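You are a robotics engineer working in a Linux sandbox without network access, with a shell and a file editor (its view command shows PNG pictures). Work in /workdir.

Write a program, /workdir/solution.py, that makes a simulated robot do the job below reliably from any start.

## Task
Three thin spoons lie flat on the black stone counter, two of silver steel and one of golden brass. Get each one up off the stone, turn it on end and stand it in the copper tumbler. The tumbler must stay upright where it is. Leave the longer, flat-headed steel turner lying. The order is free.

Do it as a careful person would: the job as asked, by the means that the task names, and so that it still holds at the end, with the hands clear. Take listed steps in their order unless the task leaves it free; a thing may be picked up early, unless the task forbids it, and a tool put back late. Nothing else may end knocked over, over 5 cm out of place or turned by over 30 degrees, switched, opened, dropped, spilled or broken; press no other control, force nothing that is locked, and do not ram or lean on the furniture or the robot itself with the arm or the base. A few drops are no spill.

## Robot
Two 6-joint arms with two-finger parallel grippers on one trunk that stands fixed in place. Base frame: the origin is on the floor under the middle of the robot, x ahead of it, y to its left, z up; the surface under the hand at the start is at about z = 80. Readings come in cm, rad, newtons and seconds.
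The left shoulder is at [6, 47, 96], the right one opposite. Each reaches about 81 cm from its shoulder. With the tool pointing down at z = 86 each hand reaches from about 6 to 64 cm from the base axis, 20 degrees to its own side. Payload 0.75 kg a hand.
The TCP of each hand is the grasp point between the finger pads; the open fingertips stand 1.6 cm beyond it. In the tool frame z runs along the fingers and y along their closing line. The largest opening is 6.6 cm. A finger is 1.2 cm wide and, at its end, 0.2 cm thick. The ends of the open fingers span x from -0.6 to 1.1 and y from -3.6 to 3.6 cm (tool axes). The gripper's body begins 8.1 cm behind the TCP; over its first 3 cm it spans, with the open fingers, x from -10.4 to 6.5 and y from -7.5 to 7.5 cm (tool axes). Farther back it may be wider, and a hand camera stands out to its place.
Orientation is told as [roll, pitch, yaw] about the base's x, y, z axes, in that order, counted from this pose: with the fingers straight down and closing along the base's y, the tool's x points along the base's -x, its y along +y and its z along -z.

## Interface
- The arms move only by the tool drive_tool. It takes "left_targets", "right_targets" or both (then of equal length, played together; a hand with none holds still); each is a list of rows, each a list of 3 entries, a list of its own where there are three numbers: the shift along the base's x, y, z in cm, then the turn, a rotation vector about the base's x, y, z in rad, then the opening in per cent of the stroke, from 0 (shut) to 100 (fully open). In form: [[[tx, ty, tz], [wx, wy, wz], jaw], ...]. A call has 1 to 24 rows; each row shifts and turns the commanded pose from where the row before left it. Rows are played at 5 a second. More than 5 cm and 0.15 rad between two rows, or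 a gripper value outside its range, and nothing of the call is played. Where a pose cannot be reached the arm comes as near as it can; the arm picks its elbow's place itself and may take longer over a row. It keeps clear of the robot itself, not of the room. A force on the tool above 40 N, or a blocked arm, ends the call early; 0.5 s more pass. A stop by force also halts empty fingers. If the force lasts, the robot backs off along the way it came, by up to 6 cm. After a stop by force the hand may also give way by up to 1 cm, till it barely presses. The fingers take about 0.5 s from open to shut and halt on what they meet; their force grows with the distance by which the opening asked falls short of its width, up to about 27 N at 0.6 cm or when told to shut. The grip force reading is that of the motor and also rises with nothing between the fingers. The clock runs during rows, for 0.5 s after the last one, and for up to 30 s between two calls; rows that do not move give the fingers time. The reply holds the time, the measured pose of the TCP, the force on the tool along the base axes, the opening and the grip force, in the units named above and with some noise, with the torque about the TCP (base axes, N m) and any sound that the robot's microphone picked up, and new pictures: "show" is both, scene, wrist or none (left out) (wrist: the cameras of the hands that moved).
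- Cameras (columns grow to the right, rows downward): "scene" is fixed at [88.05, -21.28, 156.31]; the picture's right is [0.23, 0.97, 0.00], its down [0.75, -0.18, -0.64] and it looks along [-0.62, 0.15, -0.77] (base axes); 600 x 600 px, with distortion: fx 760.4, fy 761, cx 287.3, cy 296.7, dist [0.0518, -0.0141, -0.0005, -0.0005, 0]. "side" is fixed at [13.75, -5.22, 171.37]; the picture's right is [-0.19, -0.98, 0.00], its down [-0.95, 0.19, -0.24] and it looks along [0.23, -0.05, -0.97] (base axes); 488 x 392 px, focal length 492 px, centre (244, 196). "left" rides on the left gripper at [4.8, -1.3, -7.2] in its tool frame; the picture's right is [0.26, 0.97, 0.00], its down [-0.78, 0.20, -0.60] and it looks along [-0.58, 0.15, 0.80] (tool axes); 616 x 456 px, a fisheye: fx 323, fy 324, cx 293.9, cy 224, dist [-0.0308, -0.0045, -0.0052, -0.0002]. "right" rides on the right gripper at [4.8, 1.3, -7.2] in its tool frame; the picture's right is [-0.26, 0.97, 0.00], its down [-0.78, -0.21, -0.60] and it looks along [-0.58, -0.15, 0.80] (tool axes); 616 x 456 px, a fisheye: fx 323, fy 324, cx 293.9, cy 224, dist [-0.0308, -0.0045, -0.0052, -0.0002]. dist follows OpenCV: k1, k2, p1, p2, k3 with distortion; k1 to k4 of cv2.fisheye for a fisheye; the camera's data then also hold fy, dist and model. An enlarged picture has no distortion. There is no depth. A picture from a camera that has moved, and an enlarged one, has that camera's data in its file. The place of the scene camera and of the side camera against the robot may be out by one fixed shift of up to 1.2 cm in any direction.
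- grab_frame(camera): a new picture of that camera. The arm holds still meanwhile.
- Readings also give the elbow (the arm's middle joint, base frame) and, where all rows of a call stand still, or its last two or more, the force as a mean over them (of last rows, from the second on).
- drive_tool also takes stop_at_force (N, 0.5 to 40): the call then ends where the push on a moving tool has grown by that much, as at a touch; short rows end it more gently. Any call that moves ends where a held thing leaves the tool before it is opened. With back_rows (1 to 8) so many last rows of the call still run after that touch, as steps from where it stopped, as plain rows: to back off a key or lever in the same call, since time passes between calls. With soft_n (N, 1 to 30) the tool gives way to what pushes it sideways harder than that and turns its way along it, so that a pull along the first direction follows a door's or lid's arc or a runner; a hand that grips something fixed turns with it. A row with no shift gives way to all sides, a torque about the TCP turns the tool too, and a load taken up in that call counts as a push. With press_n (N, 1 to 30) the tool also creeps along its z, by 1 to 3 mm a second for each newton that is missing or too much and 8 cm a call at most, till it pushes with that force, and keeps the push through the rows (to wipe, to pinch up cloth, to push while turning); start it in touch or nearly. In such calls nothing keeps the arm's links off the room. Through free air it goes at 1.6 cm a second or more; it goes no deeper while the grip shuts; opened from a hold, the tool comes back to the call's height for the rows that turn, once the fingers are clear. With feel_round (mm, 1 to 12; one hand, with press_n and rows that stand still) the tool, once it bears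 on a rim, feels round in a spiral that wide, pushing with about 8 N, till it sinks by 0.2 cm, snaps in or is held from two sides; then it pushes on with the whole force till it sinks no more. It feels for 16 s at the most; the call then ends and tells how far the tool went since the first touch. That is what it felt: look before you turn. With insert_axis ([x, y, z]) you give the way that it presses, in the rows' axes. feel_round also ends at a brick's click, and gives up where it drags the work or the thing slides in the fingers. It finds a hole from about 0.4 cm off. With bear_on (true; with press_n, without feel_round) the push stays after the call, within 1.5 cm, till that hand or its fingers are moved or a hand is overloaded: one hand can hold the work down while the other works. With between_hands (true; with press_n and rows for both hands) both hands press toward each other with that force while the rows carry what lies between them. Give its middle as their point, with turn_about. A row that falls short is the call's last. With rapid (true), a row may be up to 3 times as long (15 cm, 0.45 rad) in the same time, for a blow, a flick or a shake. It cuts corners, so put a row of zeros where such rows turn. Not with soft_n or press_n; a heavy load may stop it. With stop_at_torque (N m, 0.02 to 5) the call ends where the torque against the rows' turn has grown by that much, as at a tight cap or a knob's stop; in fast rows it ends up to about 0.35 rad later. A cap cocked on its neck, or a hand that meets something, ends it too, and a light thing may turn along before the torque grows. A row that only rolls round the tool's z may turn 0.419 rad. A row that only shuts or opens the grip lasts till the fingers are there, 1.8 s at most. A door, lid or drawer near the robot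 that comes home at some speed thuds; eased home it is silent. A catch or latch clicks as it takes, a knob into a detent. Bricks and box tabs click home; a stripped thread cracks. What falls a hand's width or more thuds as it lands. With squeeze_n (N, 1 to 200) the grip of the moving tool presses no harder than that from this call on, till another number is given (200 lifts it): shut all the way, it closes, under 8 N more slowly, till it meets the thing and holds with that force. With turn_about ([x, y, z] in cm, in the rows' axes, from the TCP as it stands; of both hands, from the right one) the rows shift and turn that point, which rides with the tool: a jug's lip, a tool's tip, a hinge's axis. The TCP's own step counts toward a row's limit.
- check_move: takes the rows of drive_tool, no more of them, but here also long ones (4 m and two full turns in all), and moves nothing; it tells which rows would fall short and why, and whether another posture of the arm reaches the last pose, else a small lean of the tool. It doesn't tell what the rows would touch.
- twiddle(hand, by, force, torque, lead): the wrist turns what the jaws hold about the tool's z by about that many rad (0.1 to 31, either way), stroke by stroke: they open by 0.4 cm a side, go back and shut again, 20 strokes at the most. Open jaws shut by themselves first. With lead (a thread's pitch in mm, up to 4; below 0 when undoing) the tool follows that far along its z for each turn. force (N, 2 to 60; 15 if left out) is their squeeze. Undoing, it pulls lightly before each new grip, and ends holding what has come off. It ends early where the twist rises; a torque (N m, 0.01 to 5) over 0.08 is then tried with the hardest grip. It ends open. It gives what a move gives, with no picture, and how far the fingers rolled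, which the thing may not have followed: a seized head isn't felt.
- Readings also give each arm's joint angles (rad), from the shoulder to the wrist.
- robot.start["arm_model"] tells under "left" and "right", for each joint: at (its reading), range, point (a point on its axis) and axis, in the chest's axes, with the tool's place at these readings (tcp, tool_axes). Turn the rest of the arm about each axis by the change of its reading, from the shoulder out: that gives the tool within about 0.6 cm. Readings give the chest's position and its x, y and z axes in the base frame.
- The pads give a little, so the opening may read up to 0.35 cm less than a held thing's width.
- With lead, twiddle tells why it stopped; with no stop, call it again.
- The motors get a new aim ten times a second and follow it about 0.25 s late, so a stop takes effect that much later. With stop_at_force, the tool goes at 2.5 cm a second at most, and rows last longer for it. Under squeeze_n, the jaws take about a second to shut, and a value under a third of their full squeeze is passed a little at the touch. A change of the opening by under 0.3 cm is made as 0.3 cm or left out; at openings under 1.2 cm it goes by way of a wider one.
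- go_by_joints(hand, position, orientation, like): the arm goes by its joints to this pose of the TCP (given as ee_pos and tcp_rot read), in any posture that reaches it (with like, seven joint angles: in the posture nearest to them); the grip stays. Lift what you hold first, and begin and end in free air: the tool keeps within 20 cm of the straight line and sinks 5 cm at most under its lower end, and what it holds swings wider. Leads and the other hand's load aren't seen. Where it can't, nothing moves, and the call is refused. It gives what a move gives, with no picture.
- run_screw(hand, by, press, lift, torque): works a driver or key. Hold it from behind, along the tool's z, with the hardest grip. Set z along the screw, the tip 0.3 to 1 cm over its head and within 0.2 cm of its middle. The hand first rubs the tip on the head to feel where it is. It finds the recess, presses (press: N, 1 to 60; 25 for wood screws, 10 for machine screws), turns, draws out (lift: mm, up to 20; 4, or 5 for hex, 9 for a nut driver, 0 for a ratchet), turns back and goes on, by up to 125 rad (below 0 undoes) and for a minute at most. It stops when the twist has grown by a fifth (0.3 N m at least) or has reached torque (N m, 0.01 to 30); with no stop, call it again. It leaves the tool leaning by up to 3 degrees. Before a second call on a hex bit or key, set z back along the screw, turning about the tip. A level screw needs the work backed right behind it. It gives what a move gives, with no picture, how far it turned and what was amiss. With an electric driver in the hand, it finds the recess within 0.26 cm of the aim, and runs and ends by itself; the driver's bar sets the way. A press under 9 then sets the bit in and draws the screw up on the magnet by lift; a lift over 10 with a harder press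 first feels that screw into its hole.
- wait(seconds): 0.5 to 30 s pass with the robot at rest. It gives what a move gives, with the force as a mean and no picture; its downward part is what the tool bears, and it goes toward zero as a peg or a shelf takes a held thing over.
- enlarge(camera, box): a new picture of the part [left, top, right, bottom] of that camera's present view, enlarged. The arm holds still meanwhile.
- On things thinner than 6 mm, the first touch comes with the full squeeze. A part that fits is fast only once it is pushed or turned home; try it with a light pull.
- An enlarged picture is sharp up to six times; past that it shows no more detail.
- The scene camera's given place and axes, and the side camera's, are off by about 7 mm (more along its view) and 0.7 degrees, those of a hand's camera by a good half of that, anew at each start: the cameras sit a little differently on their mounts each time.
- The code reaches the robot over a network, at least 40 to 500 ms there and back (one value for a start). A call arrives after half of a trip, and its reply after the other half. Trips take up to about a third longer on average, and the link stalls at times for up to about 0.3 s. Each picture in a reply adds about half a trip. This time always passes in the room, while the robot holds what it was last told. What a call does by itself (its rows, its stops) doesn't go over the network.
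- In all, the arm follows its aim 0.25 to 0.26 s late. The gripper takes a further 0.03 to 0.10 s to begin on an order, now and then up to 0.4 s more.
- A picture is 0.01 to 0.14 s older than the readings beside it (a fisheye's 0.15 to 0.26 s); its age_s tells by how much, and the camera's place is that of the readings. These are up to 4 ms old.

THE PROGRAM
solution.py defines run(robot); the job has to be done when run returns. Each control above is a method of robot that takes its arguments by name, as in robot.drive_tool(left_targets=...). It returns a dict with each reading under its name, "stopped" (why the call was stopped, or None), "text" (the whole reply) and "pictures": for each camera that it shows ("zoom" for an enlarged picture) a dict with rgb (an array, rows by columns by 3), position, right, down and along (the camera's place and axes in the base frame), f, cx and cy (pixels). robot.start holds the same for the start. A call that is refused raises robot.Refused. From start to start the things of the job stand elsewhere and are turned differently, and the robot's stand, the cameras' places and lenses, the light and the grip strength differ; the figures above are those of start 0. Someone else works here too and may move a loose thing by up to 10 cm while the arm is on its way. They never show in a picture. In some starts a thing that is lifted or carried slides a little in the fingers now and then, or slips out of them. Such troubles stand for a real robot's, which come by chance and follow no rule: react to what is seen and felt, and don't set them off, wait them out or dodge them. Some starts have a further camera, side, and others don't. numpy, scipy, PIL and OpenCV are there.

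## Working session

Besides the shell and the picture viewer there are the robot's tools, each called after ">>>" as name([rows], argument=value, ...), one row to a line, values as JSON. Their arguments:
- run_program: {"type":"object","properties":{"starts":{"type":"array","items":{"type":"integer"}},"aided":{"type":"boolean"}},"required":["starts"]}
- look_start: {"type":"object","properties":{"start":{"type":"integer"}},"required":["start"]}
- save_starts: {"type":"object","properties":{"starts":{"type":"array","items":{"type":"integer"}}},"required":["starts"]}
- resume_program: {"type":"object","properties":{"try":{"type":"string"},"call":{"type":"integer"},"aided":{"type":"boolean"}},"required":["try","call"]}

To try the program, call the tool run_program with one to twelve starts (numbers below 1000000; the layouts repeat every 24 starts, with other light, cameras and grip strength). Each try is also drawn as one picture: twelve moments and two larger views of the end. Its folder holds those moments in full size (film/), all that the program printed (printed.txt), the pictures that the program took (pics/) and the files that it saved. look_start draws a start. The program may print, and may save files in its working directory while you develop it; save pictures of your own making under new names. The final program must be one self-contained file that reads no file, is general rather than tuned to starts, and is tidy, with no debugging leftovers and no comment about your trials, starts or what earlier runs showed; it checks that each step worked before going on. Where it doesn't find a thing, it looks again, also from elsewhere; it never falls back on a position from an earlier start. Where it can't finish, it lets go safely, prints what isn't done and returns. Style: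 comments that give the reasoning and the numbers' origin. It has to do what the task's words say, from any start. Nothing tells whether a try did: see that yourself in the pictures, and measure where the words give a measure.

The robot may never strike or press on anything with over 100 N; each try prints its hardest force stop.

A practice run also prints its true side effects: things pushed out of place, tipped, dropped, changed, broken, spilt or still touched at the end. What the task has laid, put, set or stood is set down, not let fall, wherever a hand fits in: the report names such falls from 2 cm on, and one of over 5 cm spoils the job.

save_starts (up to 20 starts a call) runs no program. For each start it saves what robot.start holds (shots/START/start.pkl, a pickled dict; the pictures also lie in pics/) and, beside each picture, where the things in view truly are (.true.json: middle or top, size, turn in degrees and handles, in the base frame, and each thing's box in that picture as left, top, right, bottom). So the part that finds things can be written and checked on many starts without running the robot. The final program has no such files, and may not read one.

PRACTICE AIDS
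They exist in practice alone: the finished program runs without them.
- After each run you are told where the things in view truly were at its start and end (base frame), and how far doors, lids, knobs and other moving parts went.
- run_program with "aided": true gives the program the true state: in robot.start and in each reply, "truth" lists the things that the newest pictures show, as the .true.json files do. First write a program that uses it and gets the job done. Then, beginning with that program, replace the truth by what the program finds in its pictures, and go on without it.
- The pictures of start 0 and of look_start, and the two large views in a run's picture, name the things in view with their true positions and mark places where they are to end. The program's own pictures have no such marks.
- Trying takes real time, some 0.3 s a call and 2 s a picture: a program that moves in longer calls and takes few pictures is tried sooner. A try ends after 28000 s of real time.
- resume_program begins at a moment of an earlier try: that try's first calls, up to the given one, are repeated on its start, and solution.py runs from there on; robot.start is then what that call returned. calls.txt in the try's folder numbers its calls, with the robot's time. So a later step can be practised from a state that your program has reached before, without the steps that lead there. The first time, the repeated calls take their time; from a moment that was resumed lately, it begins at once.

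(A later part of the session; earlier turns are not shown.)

```bash
cd /workdir && ls -la . src dev runs && cat src/p1_base.py
```

```text
.:
total 76
drwxr-xr-x  8 agent agent  4096 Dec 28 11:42 .
drwxr-xr-x 22 root  root   4096 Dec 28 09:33 ..
drwxr-xr-x  3 agent agent  4096 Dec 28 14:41 dev
drwxr-xr-x  2 agent agent  4096 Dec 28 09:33 pics
drwxr-xr-x 40 agent agent  4096 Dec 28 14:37 runs
drwxr-xr-x 42 agent agent  4096 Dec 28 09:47 shots
-rw-r--r--  1 agent agent 41529 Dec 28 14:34 solution.py
drwxr-xr-x  2 agent agent  4096 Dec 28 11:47 src
drwxr-xr-x  3 agent agent  4096 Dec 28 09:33 start0

dev:
total 13568
drwxr-xr-x 3 agent agent    4096 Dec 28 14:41 .
drwxr-xr-x 8 agent agent    4096 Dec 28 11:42 ..
-rw-r--r-- 1 agent agent   15240 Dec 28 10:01 a1.py
-rw-r--r-- 1 agent agent   16191 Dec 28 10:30 a2.py
-rw-r--r-- 1 agent agent     309 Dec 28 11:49 build.py
-rw-r--r-- 1 agent agent    2981 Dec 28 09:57 cam.py
-rw-r--r-- 1 agent agent     375 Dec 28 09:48 common.py
-rw-r--r-- 1 agent agent    1663 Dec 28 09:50 exp1.py
-rw-r--r-- 1 agent agent   18077 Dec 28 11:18 exp2.py
-rw-r--r-- 1 agent agent    2096 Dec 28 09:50 explib.py
-rw-r--r-- 1 agent agent    2076 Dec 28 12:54 hook.py
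-rw-r--r-- 1 agent agent    2493 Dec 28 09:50 kin.py
-rw-r--r-- 1 agent agent     693 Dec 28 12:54 lg.py
-rw-r--r-- 1 agent agent 1209933 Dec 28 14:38 m.png
-rw-r--r-- 1 agent agent     781 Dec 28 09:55 mont.py
-rw-r--r-- 1 agent agent     579 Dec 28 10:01 plantest.py
-rw-r--r-- 1 agent agent     539 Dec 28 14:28 pm.py
-rw-r--r-- 1 agent agent 4286568 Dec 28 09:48 scene0.png
-rw-r--r-- 1 agent agent 4292024 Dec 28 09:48 scene1.png
-rw-r--r-- 1 agent agent     713 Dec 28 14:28 show.py
-rw-r--r-- 1 agent agent 3952009 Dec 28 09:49 side.png
drwxr-xr-x 2 agent agent    4096 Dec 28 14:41 src_v1
-rw-r--r-- 1 agent agent    2695 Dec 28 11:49 t_plan.py
-rw-r--r-- 1 agent agent    1537 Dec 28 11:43 t_rim.py
-rw-r--r-- 1 agent agent    2332 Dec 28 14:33 t_sag.py
-rw-r--r-- 1 agent agent    1280 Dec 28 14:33 t_slide.py
-rw-r--r-- 1 agent agent    1249 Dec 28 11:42 t_spoon.py
-rw-r--r-- 1 agent agent    2015 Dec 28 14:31 t_tip.py
-rw-r--r-- 1 agent agent    2010 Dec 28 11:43 t_wrist.py
-rw-r--r-- 1 agent agent    1022 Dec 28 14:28 tr.py

runs:
total 160
drwxr-xr-x 40 agent agent 4096 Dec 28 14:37 .
drwxr-xr-x  8 agent agent 4096 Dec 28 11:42 ..
drwxr-xr-x  4 agent agent 4096 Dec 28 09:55 003_start0
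drwxr-xr-x  4 agent agent 4096 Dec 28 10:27 004_start3
drwxr-xr-x  4 agent agent 4096 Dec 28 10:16 004_start4
drwxr-xr-x  4 agent agent 4096 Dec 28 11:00 005_start0
drwxr-xr-x  4 agent agent 4096 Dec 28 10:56 005_start1
drwxr-xr-x  4 agent agent 4096 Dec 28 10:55 005_start2
drwxr-xr-x  4 agent agent 4096 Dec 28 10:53 005_start5
drwxr-xr-x  4 agent agent 4096 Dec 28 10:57 005_start6
drwxr-xr-x  4 agent agent 4096 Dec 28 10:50 005_start7
drwxr-xr-x  4 agent agent 4096 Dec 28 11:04 005_start8
drwxr-xr-x  4 agent agent 4096 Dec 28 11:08 005_start9
drwxr-xr-x  4 agent agent 4096 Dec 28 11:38 006_start2
drwxr-xr-x  4 agent agent 4096 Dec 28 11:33 006_start5
drwxr-xr-x  4 agent agent 4096 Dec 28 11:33 006_start9
drwxr-xr-x  4 agent agent 4096 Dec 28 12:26 007_start0
drwxr-xr-x  4 agent agent 4096 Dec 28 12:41 007_start2
drwxr-xr-x  4 agent agent 4096 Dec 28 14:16 008_start1
drwxr-xr-x  4 agent agent 4096 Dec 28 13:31 008_start12
drwxr-xr-x  4 agent agent 4096 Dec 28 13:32 008_start13
drwxr-xr-x  4 agent agent 4096 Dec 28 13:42 008_start14
drwxr-xr-x  4 agent agent 4096 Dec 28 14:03 008_start16
drwxr-xr-x  4 agent agent 4096 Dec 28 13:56 008_start17
drwxr-xr-x  4 agent agent 4096 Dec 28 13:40 008_start21
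drwxr-xr-x  4 agent agent 4096 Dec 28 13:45 008_start22
drwxr-xr-x  4 agent agent 4096 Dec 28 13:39 008_start3
drwxr-xr-x  4 agent agent 4096 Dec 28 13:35 008_start5
drwxr-xr-x  4 agent agent 4096 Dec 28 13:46 008_start8
drwxr-xr-x  4 agent agent 4096 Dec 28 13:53 008_start9
drwxr-xr-x  4 agent agent 4096 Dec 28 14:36 009_start0
drwxr-xr-x  4 agent agent 4096 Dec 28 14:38 009_start10
drwxr-xr-x  4 agent agent 4096 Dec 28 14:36 009_start12
drwxr-xr-x  4 agent agent 4096 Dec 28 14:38 009_start18
drwxr-xr-x  4 agent agent 4096 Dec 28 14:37 009_start19
drwxr-xr-x  4 agent agent 4096 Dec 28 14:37 009_start20
drwxr-xr-x  4 agent agent 4096 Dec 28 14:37 009_start21
drwxr-xr-x  4 agent agent 4096 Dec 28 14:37 009_start22
drwxr-xr-x  4 agent agent 4096 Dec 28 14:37 009_start3
drwxr-xr-x  4 agent agent 4096 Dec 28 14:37 009_start9

src:
total 64
drwxr-xr-x 2 agent agent  4096 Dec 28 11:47 .
drwxr-xr-x 8 agent agent  4096 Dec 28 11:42 ..
-rw-r--r-- 1 agent agent  5192 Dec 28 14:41 p1_base.py
-rw-r--r-- 1 agent agent 12781 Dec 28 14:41 p2_see.py
-rw-r--r-- 1 agent agent  9821 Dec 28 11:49 p3_move.py
-rw-r--r-- 1 agent agent 19404 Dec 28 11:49 p4_job.py
"""Stand the three spoons in the copper tumbler.

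For each spoon:
1. With both arms parked, the fixed cameras tell roughly where the spoons and the tumbler are.
2. An arm and a grip are chosen that reach both. A spoon that no arm can take from behind its
   handle is first shifted to a bare place where one can.
3. The empty hand measures the tumbler with its own camera, in the posture it will come back to.
4. The fingertips go down to the stone on both sides of the handle's end and pinch it.
5. The hand turns the spoon bowl down, lowers it to the tumbler's floor and lets go.

The arms are soft and their readings are some millimetres and degrees off. So all that must be
exact is measured by the hand's own camera from close by, where those errors cancel. A step that
fails raises Trouble; the job then puts down what it holds, looks again and plans anew.

Lengths are in cm, angles in rad and forces in N; places are in the base frame.
"""
from collections import namedtuple
from itertools import product

import cv2
import numpy as np
from scipy.spatial.transform import Rotation

# Sizes of the things, as their outlines measure in the pictures.
STEEL, BRASS = 15.55, 17.55     # lengths of the two kinds of spoon
BOWL_A, BOWL_B = 1.95, 1.5      # half the length and half the width of a bowl
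HANDLE_THICK = 0.3
RIM_R = 3.7                     # outer radius of the tumbler's rim
STONE_Z = 80.0                  # the counter's top, as the task gives it
RIM_Z = STONE_Z + 9.8
DEPTH = 9.4                     # from the rim down to the tumbler's floor
STOVE_Z = STONE_Z + 8.0         # the stove's steel top; its grates stand 5 cm higher

UP = np.array([0.0, 0.0, 1.0])


class Trouble(Exception):
    """A step did not work."""


def rot(vector):
    return Rotation.from_rotvec(vector).as_matrix()


def rot_vector(matrix):
    return Rotation.from_matrix(matrix).as_rotvec()


def rot_z(angle):
    c, s = np.cos(angle), np.sin(angle)
    return np.array([[c, -s, 0], [s, c, 0], [0, 0, 1.0]])


def rot_y(angle):
    c, s = np.cos(angle), np.sin(angle)
    return np.array([[c, 0, s], [0, 1.0, 0], [-s, 0, c]])


def level(yaw):
    """The level unit vector with this heading."""
    return np.array([np.cos(yaw), np.sin(yaw), 0.0])


def wrap(angle):
    return (angle + np.pi) % (2 * np.pi) - np.pi


def norm(vectors):
    return np.linalg.norm(vectors, axis=-1)


def gap_between(one, other):
    """The least level distance between two sets of points."""
    return norm(np.atleast_2d(one)[:, None, :2] - np.atleast_2d(other)[None, :, :2]).min()


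class Spoon:
    """A spoon's pose: the top of its handle's end, and axes with x to the bowl and z out of its hollow."""

    END, SIDES, BOWL = slice(0, 6), slice(6, 38), slice(38, 60)     # the parts of outline()

    def __init__(self, end, axes, length):
        self.end, self.axes, self.length = end, axes, length

    @classmethod
    def lying(cls, point, along, yaw, length):
        """A spoon flat on the stone that has this point so far along it."""
        return cls(np.append(point[:2], STONE_Z + HANDLE_THICK) - along * level(yaw), rot_z(yaw), length)

    def at(self, along):
        return self.end + np.multiply.outer(along, self.axes[:, 0])

    @property
    def middle(self):
        return self.at(self.length / 2)

    @property
    def tip(self):
        return self.at(self.length)

    @property
    def spine(self):
        return self.at(np.linspace(0, self.length, 16))

    @property
    def yaw(self):
        return np.arctan2(self.axes[1, 0], self.axes[0, 0])

    def moved(self, shift=0, turn=np.eye(3), pivot=np.zeros(3)):
        return Spoon(pivot + turn @ (self.end - pivot) + shift, turn @ self.axes, self.length)

    def nudged(self, change, pivot=np.zeros(3)):
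        """Shifted by change[:3] and turned by change[3:], both in its own axes."""
        return self.moved(self.axes @ change[:3], rot(self.axes @ change[3:]), pivot)

    def levelled(self, pivot):
        """A lying spoon that looks tilted shows the hand's angle error: undo that about the hand."""
        return self.moved(0, rot_z(self.yaw) @ self.axes.T, pivot)

    def bowl_outline(self, angles):
        """Points and tangents of the bowl's edge, which is 0.2 cm above the handle; angle 0 is the tip."""
        c, s = np.cos(angles), np.sin(angles)
        points = np.c_[self.length - BOWL_A * (1 - c), BOWL_B * s, 0 * c + 0.2]
        return self.end + points @ self.axes.T, np.c_[-BOWL_A * s, BOWL_B * c, 0 * c] @ self.axes.T

    def outline(self):
        """Points and tangents all round; the handle tapers from 0.95 cm at its end to 0.53 at the neck."""
        t = np.linspace(0.03, 0.97, 16)
        side = np.c_[t * (self.length - 2 * BOWL_A), 0.475 - 0.21 * t, 0 * t]
        end = np.c_[np.zeros(6), np.linspace(-0.3, 0.3, 6), np.zeros(6)]
        points = self.end + np.vstack([end, side, side * [1, -1, 1]]) @ self.axes.T
        tangents = np.repeat([[0, -1, 0], [-1, 0, 0], [1, 0, 0]], [6, 16, 16], axis=0) @ self.axes.T
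        bowl_points, bowl_tangents = self.bowl_outline(np.linspace(-2.75, 2.75, 22))
        return np.vstack([points, bowl_points]), np.vstack([tangents, bowl_tangents])
```

```bash
cd /workdir && cat src/p2_see.py
```

```text
# ---------------------------------------------------------------------------------------------
# Seeing. There is no depth, so known outlines are laid over the picture at known heights.
# ---------------------------------------------------------------------------------------------

CELL = 0.2      # the grid of the views from above: four or five cells across a handle


class View:
    """A picture with its camera's model."""

    def __init__(self, picture):
        self.rgb = np.asarray(picture["rgb"], np.float32)
        self.red = np.ascontiguousarray(self.rgb[..., 0])   # steel and brass on green-black stone
        self.ruddy = self.red - self.rgb[..., 1]            # copper on anything else
        self.eye = np.array(picture["position"], float)
        u, _, vt = np.linalg.svd(np.array([picture[k] for k in ("right", "down", "along")], float))
        self.axes = u @ vt                                  # the given axes, made exactly square
        self.focal = np.array([picture["f"], picture.get("fy") or picture["f"]])
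        self.centre = np.array([picture["cx"], picture["cy"]])
        self.dist = picture.get("dist")
        self.fisheye = picture.get("model") == "fisheye"

    def project(self, points):
        """The pixels of points, by OpenCV's lens models, capped where those would fold back."""
        x, y, z = np.moveaxis((points - self.eye) @ self.axes.T, -1, 0)
        if self.fisheye:
            radius = np.hypot(x, y) + 1e-9
            angle = np.arctan2(radius, z)
            gain = angle * np.polyval([*self.dist[::-1], 1], np.minimum(angle, 1.3) ** 2) / radius
            x, y = x * gain, y * gain
        else:
            x, y = x / np.maximum(z, 1e-3), y / np.maximum(z, 1e-3)
            if self.dist is not None:
                k1, k2, p1, p2, k3 = self.dist
                r2 = np.minimum(x * x + y * y, 1.0)
                gain = np.polyval([k3, k2, k1, 1], r2)
                x, y = (x * gain + 2 * p1 * x * y + p2 * (r2 + 2 * x * x),
                        y * gain + 2 * p2 * x * y + p1 * (r2 + 2 * y * y))
        return np.stack([x, y], -1) * self.focal + self.centre

    def shows(self, points):
        pixels = self.project(points)
        return np.all((pixels > 3) & (pixels < np.array(self.red.shape[::-1]) - 4), axis=-1)

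    def brightness(self, points):
        """The logarithm of the red at these points, so that differences hold in any light."""
        return np.log(sample(self.red, self.project(points)) + 10)


def sample(image, pixels):
    grid = pixels.reshape(-1, pixels.shape[-2], 2).astype(np.float32)
    values = cv2.remap(image, grid, None, cv2.INTER_LINEAR, borderMode=cv2.BORDER_REPLICATE)
    return values.reshape(pixels.shape[:-1] + image.shape[2:])


def plane_grid(middle, half, z):
    steps = np.arange(-half, half, CELL)
    x, y = np.meshgrid(middle[0] + steps, middle[1] + steps)
    return np.stack([x, y, np.full_like(x, z)], -1)


def shifted(image, offset):
    """A view from above whose cells hold what lies at this offset from them."""
    return np.roll(image, (-round(offset[1] / CELL), -round(offset[0] / CELL)), (0, 1))


def peaks(score, least, most):
    """The best cells that are the highest within 2 cm."""
    tops = np.nonzero((score == cv2.dilate(score, np.ones((21, 21)))) & (score > least))
    return sorted(zip(*tops), key=lambda cell: -score[cell])[:most]


def edge_frames(view, points, tangents):
    """Pixels of outline points, the outward normals there and the pixels per cm."""
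    pixels = view.project(points)
    along = view.project(points + 0.01 * tangents) - pixels
    normals = np.stack([-along[..., 1], along[..., 0]], -1) / (norm(along)[..., None] + 1e-9)
    return pixels, normals, view.focal[0] / norm(points - view.eye)


def fit_edges(view, image, contrast, shape, sigma, reaches):
    """Draw the outline shape(change) onto edges that are brighter inside by about this contrast.

    sigma is the doubt in each part of the change. Each round seeks the edges within one of the
    reaches (cm) and solves weighted least squares, in which hidden or stray points lose their say.
    Returns the change, and for each point whether it lies on an edge, within 1 mm or a pixel.
    """
    sigma = np.asarray(sigma, float)
    guess = np.zeros(len(sigma))
    for reach in reaches:
        pixels, normals, scale = edge_frames(view, *shape(guess * sigma))
        window = np.maximum(reach * scale, 2.0)[:, None]
        offsets = window * np.linspace(-1, 1, 31)
        probes = pixels[:, None] + offsets[..., None] * normals[:, None]
        gap = normals[:, None] * np.maximum(window[..., None] / 12, 1.0)
        strength = (sample(image, probes - gap) - sample(image, probes + gap)) / contrast
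        best = np.argmax(strength * (1 - 0.4 * (offsets / window) ** 2), axis=1)    # near edges first
        rows = np.arange(len(best))
        miss, found = offsets[rows, best], strength[rows, best]
        slopes = np.stack([np.sum((view.project(shape((guess + step) * sigma)[0]) - pixels) * normals, -1)
                           for step in 1e-3 * np.eye(len(sigma))], 1) / 1e-3
        step = np.zeros(len(sigma))
        for spread in (1.0, 0.5, 0.3):
            stray = (miss - slopes @ step) / (spread * window[:, 0])
            weighted = slopes.T * (np.clip(found, 0, 1) / (1 + stray ** 2) / 2) ** 2    # edges good to 2 px
            step = np.linalg.solve(weighted @ slopes + np.eye(len(sigma)), weighted @ miss - guess)
        guess += step
    seen = (found > 0.5) & (np.abs(miss - slopes @ step) < np.maximum(0.1 * scale, 1.0))
    return guess * sigma, seen


def fit_spoon(view, spoon, pivot, sigma, reaches=(0.9, 0.6, 0.4, 0.25, 0.15, 0.15)):
    """The spoon fitted to the picture; 24 grey levels is more than most veins of the stone have."""
    change, seen = fit_edges(view, view.red, 24, lambda c: spoon.nudged(c, pivot).outline(), sigma, reaches)
    return spoon.nudged(change, pivot), seen


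def bowl_guesses(view, middle, half, yaws, tilt, pivot):
    """Places and headings of bright ovals with a thin bright line behind them, seen from above."""
    plane = plane_grid(middle, half, STONE_Z + HANDLE_THICK)
    top = cv2.GaussianBlur(view.brightness(pivot + (plane - pivot) @ tilt.T), (0, 0), 1.0)
    ring = [(BOWL_A * np.cos(a), BOWL_B * np.sin(a)) for a in np.linspace(-2.4, 2.4, 7)]

    def contrast(step):
        return np.maximum(step, -0.2) / (0.4 + np.abs(step))    # saturates, so that a glint counts little

    best, best_yaw = np.full_like(top, -1), np.zeros_like(top)
    for yaw in yaws:
        def at(image, along, across):
            return shifted(image, rot_z(yaw) @ [along, across, 0])

        ridge = contrast(top - np.maximum(at(top, 0, 1), at(top, 0, -1)))
        handle = sum(at(ridge, -d, 0) for d in range(3, 13)) / 10
        bowl = sum(contrast(at(top, 0.65 * u, 0.65 * v) - at(top, 1.3 * u, 1.3 * v)) for u, v in ring) / 7
        score = np.minimum(handle, bowl) + 0.25 * (handle + bowl)
        best_yaw[score > best] = yaw
        best = np.maximum(best, score)
    return [(plane[cell], float(best_yaw[cell])) for cell in peaks(best, 0.25, 12)]


Sighting = namedtuple("Sighting", "spoon match sides")


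def find_spoons(view, middle, half, yaws, nip=None):
    """Lying spoons with their bowls within half of middle, best first.

    sides is the share of the handle's edges that was found, match that times the bowl's share. The
    turner's head is no small oval, so its match stays at 0.5 or less. For a hand's camera give the
    nip: the stone may then look tilted about it by the wrist's error of up to 6 degrees.
    """
    if nip is None:
        tilts, sigma = [np.eye(3)], [1, 1, 1, 0.01, 0.01, 0.1]
    else:
        tilts, sigma = [rot(a * view.axes[0]) for a in (-0.08, -0.03, 0.03, 0.08)], [1, 1, 0.6, 0.04, 0.06, 0.1]
    about = view.eye if nip is None else nip
    found = []
    for tilt in tilts:
        for (bowl, yaw), length in product(bowl_guesses(view, middle, half, yaws, tilt, about), (STEEL, BRASS)):
            guess = Spoon.lying(bowl, length - BOWL_A, yaw, length).moved(0, tilt, about)
            spoon, seen = fit_spoon(view, guess, guess.middle if nip is None else nip, sigma)
            end, sides, bowl_share = (seen[part].mean() for part in (Spoon.END, Spoon.SIDES, Spoon.BOWL))
            found.append(Sighting(spoon, sides * bowl_share * (0.8 + 0.2 * end), sides))    # the end tells the length
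    distinct = []
    for sighting in sorted(found, key=lambda s: -s.match):
        if all(norm(sighting.spoon.middle - other.spoon.middle) > 3 for other in distinct):
            distinct.append(sighting)
    return distinct


def find_slide(view, spoon):
    """How far a held spoon has slid towards its bowl, or None if its handle's end is not to be seen.

    The handle's face is of one colour, so the first change on the way out from the fingers is its
    end, whatever lies behind it. That change is complete 1 mm beyond the end.
    """
    places = np.arange(1.3, -3, -0.05)
    points = spoon.at(places)[:, None] + np.outer(np.linspace(-0.2, 0.2, 5), spoon.axes[:, 1])
    colour = np.log(np.median(sample(view.rgb, view.project(points)), axis=1) + 20)
    changes = np.nonzero(np.abs(colour[3:] - colour[:-3]).max(axis=1) > 0.25)[0]
    return places[changes[0] + 3] - 0.1 if len(changes) else None


def find_sag(view, spoon, nip):
    """How far a spoon held over the tumbler has swung about the nip, or None if its bowl is hidden.

    Against the dark red inside, the bowl is paler; unlike the grey fingers it mirrors the copper,
    and unlike the copper its green is over 0.6 of its red. A finger often hides most of the bowl,
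    so a fifth of its lower edge has to do.
    """
    sags, shares = np.radians(np.arange(-4, 14, 0.5)), []
    for sag in sags:
        outline = spoon.nudged([0, 0, 0, 0, sag, 0], nip).bowl_outline(np.linspace(-1.7, 1.7, 40))
        pixels, normals, _ = edge_frames(view, *outline)
        red, green, _ = sample(view.rgb, pixels - 2 * normals).T
        beyond = sample(view.rgb, pixels + 2 * normals)[:, 1]
        paler = np.clip(5 * (green - beyond) / (green + beyond + 10), 0, 1)
        shares.append(np.mean(paler * (red > green + 8) * (green > 0.6 * red)))
    best = np.argmax(shares - 0.3 * np.abs(sags))
    return sags[best] if shares[best] > 0.2 else None


def fit_rim(view, centre, sigma, reaches):
    """The centre of the tumbler's rim fitted to the picture, and the share of the rim that was found."""
    a = np.linspace(0, 2 * np.pi, 60, endpoint=False)
    circle, tangents = RIM_R * np.c_[np.cos(a), np.sin(a), 0 * a], np.c_[-np.sin(a), np.cos(a), 0 * a]
    change, seen = fit_edges(view, view.ruddy, 20, lambda c: (centre + c + circle, tangents), sigma, reaches)
    return centre + change, seen.mean()


def find_rim(view, middle, half, height_doubt):
    """The centre of the rim within half of middle, or None.

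    Seen from above at its height, it is a copper ring with no copper round it. Brass and wood are
    less red and not round: they make under 0.4 of the full score and of the edge.
    """
    plane = plane_grid(middle, half + 5, RIM_Z)
    copper = np.clip(sample(view.ruddy / (view.red + view.rgb[..., 1] + 20), view.project(plane)) / 0.3, 0, 1)
    copper = cv2.GaussianBlur(copper, (0, 0), 1.0)
    score = np.zeros_like(copper)
    for out in map(level, np.linspace(0, 2 * np.pi, 24, endpoint=False)):
        inside = np.minimum(shifted(copper, (RIM_R - 1.4) * out) + 0.33, shifted(copper, (RIM_R - 0.5) * out))
        score += np.maximum(inside - shifted(copper, (RIM_R + 0.5) * out), 0) / 24
    score[norm(plane[..., :2] - middle[:2]) > half] = 0
    for cell in peaks(score, 0.4, 3):
        centre, share = fit_rim(view, plane[cell], [1, 1, height_doubt], (0.6, 0.4, 0.25, 0.15, 0.15))
        if share > 0.45:
            return centre
    return None


def find_stove_side(view):
    """The y of the stove's left side, or None.

    Going right along the counter, it is the first long straight step from stone to bright steel.
    The stone is sampled 3 and 5 cm before it, past the stove's dark flank, and the line may slant
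    by the camera's error.
    """
    xs, ys = np.arange(57.0, 77.0), np.arange(-20, -72, -0.5)
    steps = []
    for slant in np.linspace(-0.15, 0.15, 7):
        x, y = np.meshgrid(xs, ys)
        line = np.stack([x, y + slant * (x - xs[0]), np.full_like(x, STOVE_Z)], -1)
        steel, *stone = (view.brightness(line + [0, offset, 0]) for offset in (-1, 3, 5))
        steps.append(np.percentile(steel - np.maximum(*stone), 30, axis=1))
    steps = np.max(steps, axis=0)
    edges = np.nonzero(steps > max(0.25, 0.6 * steps.max()))[0]
    return ys[edges[0]] if len(edges) else None
```

```bash
cd /workdir && cat src/p3_move.py
```

```text
DOWN = np.diag([-1.0, 1.0, -1.0])
NIP = np.array([0.55, 0.0, 1.5])
OPEN = 6.6
STILL = [[0, 0, 0], [0, 0, 0]]


class Trouble(Exception):
    """A step did not work: the job makes things safe, looks again and tries anew."""


def attitude(heading, lean):
    return rot_z(heading) @ rot_y(-lean) @ DOWN


def hand_hull(jaw):
    fingers = [(x, side * (jaw / 2 + 0.3 + 3.5 * t), 1.6 - 9.7 * t) for t in np.linspace(0, 1, 6)
               for x in (-0.6 - 3.5 * t, 1.1 + 2.5 * t) for side in (-1, 0, 1)]
    rail = [(x, y, z) for z in (-8.1, -11.1) for x in (-4.5, 0, 4.5) for y in (-7.5, -4, 0, 4, 7.5)]
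    motor = [(x, y, z) for z in (-8.1, -11.1) for x in (-10.4, -7.5, 6.5) for y in (-3.2, 0, 3.2)]
    camera = [(x, y, -6.5) for x in (3.3, 6.5) for y in (-3, 0, 3)]
    wrist = [(4.5 * np.cos(a), 4.5 * np.sin(a), z) for z in (-14, -18, -22) for a in np.arange(8) * np.pi / 4]
    return np.array(fingers + rail + motor + camera + wrist) - NIP


class Room:
    def __init__(self):
        self.rim = None
        self.lean_to = None

    def clearance(self, points):
        x, y, z = points.T
        gaps = [np.maximum(x - 20, z - 84), np.max([48 - x, y + 48, z - 93], axis=0)]
        if self.rim is not None:
            gaps.append(np.maximum(norm(points[:, :2] - self.rim[:2]) - RIM_R, z - RIM_Z))
            if self.lean_to is not None:
                handles = self.rim + 3.5 * level(self.lean_to)
                gaps.append(np.maximum(norm(points[:, :2] - handles[:2]) - 3.0, z - STONE_Z - BRASS))
        return np.min(gaps)


class Arm:
    def __init__(self, robot, name, room):
        self.robot, self.name, self.room = robot, name, room
        self.reading = robot.start
        self.jaw = OPEN
        self.held = None
        model = robot.start["arm_model"][name]
        self.real = [i for i, axis in enumerate(model["axis"]) if norm(axis) > 0.5]
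        self.limits = np.array([model["range"][i] for i in self.real])
        points = np.array([model["point"][i] for i in self.real])
        at = np.array(model["at"])[self.real]
        self.shoulder = np.array(robot.start["chest position"]) + points[1]
        self.sign = np.sign(model["axis"][0][2])
        upper = points[2] - points[1]
        self.upper, self.fore = norm(upper), norm(points[4] - points[2])
        self.hand = np.array([0, 0, norm(model["tcp"] - points[4])]) + NIP
        self.crank = np.arctan2(upper @ level(self.sign * at[0]), upper[2]) - at[1]

    @property
    def axes(self):
        return Rotation.from_euler("xyz", self.reading[self.name + "_tcp_rot"]).as_matrix() @ DOWN

    @property
    def nip(self):
        return np.array(self.reading[self.name + "_ee_pos"]) + self.axes @ NIP

    @property
    def joints(self):
        return np.array(self.reading[self.name + "_joint angles"])[self.real]

    @property
    def width(self):
        return self.reading[self.name + "_gripper_width"]

    def chain(self, q):
        base = rot_z(self.sign * q[0])
        fore = base @ rot_y(q[1] + q[2])
        axes = fore @ rot_z(self.sign * q[3]) @ rot_y(q[4]) @ rot_z(self.sign * q[5])
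        elbow = self.shoulder + self.upper * (base @ rot_y(q[1] + self.crank))[:, 2]
        wrist = elbow + self.fore * fore[:, 2]
        return elbow, wrist, wrist + axes @ self.hand, axes

    def solve(self, nip, axes, spare=0.3):
        wrist = nip - axes @ self.hand - self.shoulder
        span = norm(wrist)
        if not 12 < span < self.upper + self.fore - spare:
            return None
        yaw = np.arctan2(wrist[1], wrist[0])
        bend = np.arccos((span ** 2 - self.upper ** 2 - self.fore ** 2) / (2 * self.upper * self.fore))
        lift = np.arccos(wrist[2] / span) - np.arctan2(self.fore * np.sin(bend), self.upper + self.fore * np.cos(bend))
        m = (rot_z(yaw) @ rot_y(lift + bend)).T @ axes
        q = np.array([self.sign * yaw, lift - self.crank, bend + self.crank, self.sign * np.arctan2(m[1, 2], m[0, 2]),
                      np.arccos(np.clip(m[2, 2], -1, 1)), self.sign * np.arctan2(m[2, 1], -m[2, 0])])
        margin = 0.02 + 0.07 * spare
        inside = np.all(q > self.limits[:, 0] + margin) and np.all(q < self.limits[:, 1] - margin)
        return q if inside and q[4] > 0.2 + margin else None

    def body(self, q, hull):
        elbow, wrist, nip, axes = self.chain(q)
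        forearm = np.linspace(wrist, elbow, 7) - 4 * UP
        return np.vstack([nip + hull @ axes.T, forearm])

    def reaches(self, poses, spare, jaw=None):
        postures = [self.solve(nip, axes, spare) for nip, axes in poses]
        if any(q is None for q in postures) or np.abs(np.diff(postures, axis=0)).max(initial=0) > 0.7:
            return None
        if jaw is not None:
            hull = hand_hull(jaw)
            if min(self.room.clearance(self.body(q, hull)) for q in postures) < 0.8 + 0.6 * spare:
                return None
        return np.array(postures)

    def play(self, steps, **options):
        rows = [[list(map(float, shift)), list(map(float, turn)), 100 * self.jaw / OPEN] for shift, turn in steps]
        for first in range(0, len(rows), 24):
            self.reading = self.robot.drive_tool(**{self.name + "_targets": rows[first:first + 24]}, **options)
            if self.reading["stopped"]: dbg("STOP", self.reading["stopped"][:90])  # DBG
            if self.held is not None and self.width < 0.25:
                self.held = None
                raise Trouble("the spoon slipped out of the fingers")
            if self.reading["stopped"]:
                return False
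        return True

    def follow(self, poses, stride=3.5, swing=0.13):
        steps, last, last_axes = [], self.nip - self.axes @ NIP, self.axes
        for nip, axes in poses:
            tcp = nip - axes @ NIP
            shift, turn = tcp - last, rot_vector(axes @ last_axes.T)
            count = int(max(norm(shift) / stride, norm(turn) / swing)) + 1
            steps += [(shift / count, turn / count)] * count
            last, last_axes = tcp, axes
        return self.play(steps + [STILL])

    def move(self, nip, axes, stride=1.5, within=1.0, tries=2):
        stops = 0
        for _ in range(tries):
            while not self.follow([(nip, axes)], stride, 0.04 * stride):
                stops += 1
                if stops > 1:
                    raise Trouble("the %s arm was stopped: %s" % (self.name, self.reading["stopped"]))
            if norm(self.nip - nip) < within:
                break

    def rise(self, height):
        goal, axes = self.nip + height * UP, self.axes
        for _ in range(5):
            self.follow([(goal + 0.7 * UP, axes)], 1.2)
            if self.nip[2] > goal[2] - 1:
                return
        raise Trouble("the %s hand does not rise" % self.name)

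    def route(self, goal):
        hull, centre = hand_hull(self.jaw), np.zeros(3)
        if self.held is not None:
            hull, centre = np.vstack([hull, self.held.at(np.linspace(0, self.held.length, 6))]), self.held.middle

        def room_at(q):
            points = self.body(q, hull)
            return min(self.room.clearance(points), points[:, 2].min() - STONE_Z)

        share = np.linspace(0, 1, 25)
        postures = self.joints + np.outer(share, goal - self.joints)
        poses = [self.chain(q)[2:] for q in postures]
        arc = np.array([nip + axes @ centre for nip, axes in poses])
        line = arc[0] + np.outer(share, arc[-1] - arc[0])
        if self.held is not None:
            line[:, 2] = np.maximum(arc[0, 2] - 25 * share, arc[-1, 2] - 40 * (1 - share)).clip(min(arc[[0, -1], 2]))
        at_ends = np.minimum(room_at(postures[0]) + 12 * share, room_at(goal) + 12 * (1 - share)) - 0.2
        for margin, straight in product((4.5, 3.0, 1.5), (1.0, 0.6, 0.3, 0.0)):
            path, need = arc + straight * (line - arc), np.minimum(margin, at_ends)

            def posture(i, lift):
                return self.solve(path[i] - poses[i][1] @ centre + lift * UP, poses[i][1], 0.1)

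            def fits(i, lift):
                q = posture(i, lift)
                return q is not None and room_at(q) > need[i]

            lifts = np.array([next((h for h in np.arange(0, 24, 1.0) if fits(i, h)), np.inf) for i in range(25)])
            if np.isinf(lifts).any():
                continue
            lifts = np.max(lifts - 1.5 * np.abs(np.arange(25)[:, None] - np.arange(25)), axis=1)
            lifted = [posture(i, lifts[i]) for i in range(25)]
            if all(q is not None for q in lifted) and np.abs(np.diff(lifted, axis=0)).max() < 0.45:
                return [self.chain(q)[2:] for q in lifted + [goal]]
        raise Trouble("no free way for the %s arm" % self.name)

    def travel(self, nip, axes):
        goal = self.solve(nip, axes, 0.15)
        if goal is None:
            raise Trouble("out of the %s arm's reach" % self.name)
        for _ in range(3):
            poses, kept = self.route(goal), [(self.nip, self.axes)]
            for pose, after in zip(poses, poses[1:]):
                if norm(after[0] - kept[-1][0]) > 3.4 or norm(rot_vector(after[1] @ kept[-1][1].T)) > 0.125:
                    kept.append(pose)
            if self.follow(kept[1:] + poses[-1:]):
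                return
            self.rise(2)
        raise Trouble("the %s arm was stopped: %s" % (self.name, self.reading["stopped"]))

    def grip(self, jaw):
        self.jaw = jaw
        self.play([STILL] * 3)

    def press(self, jaw, force, rows):
        self.jaw = jaw
        self.play([STILL] * rows, press_n=force, insert_axis=[0, 0, -1])

    def look(self):
        return View(self.robot.grab_frame(camera=self.name)["pictures"][self.name])

    def park(self):
        home = self.shoulder + [20, 0, 12]
        self.jaw = OPEN
        if norm(self.nip - home) > 5:
            self.travel(home, attitude(0, 0))
```

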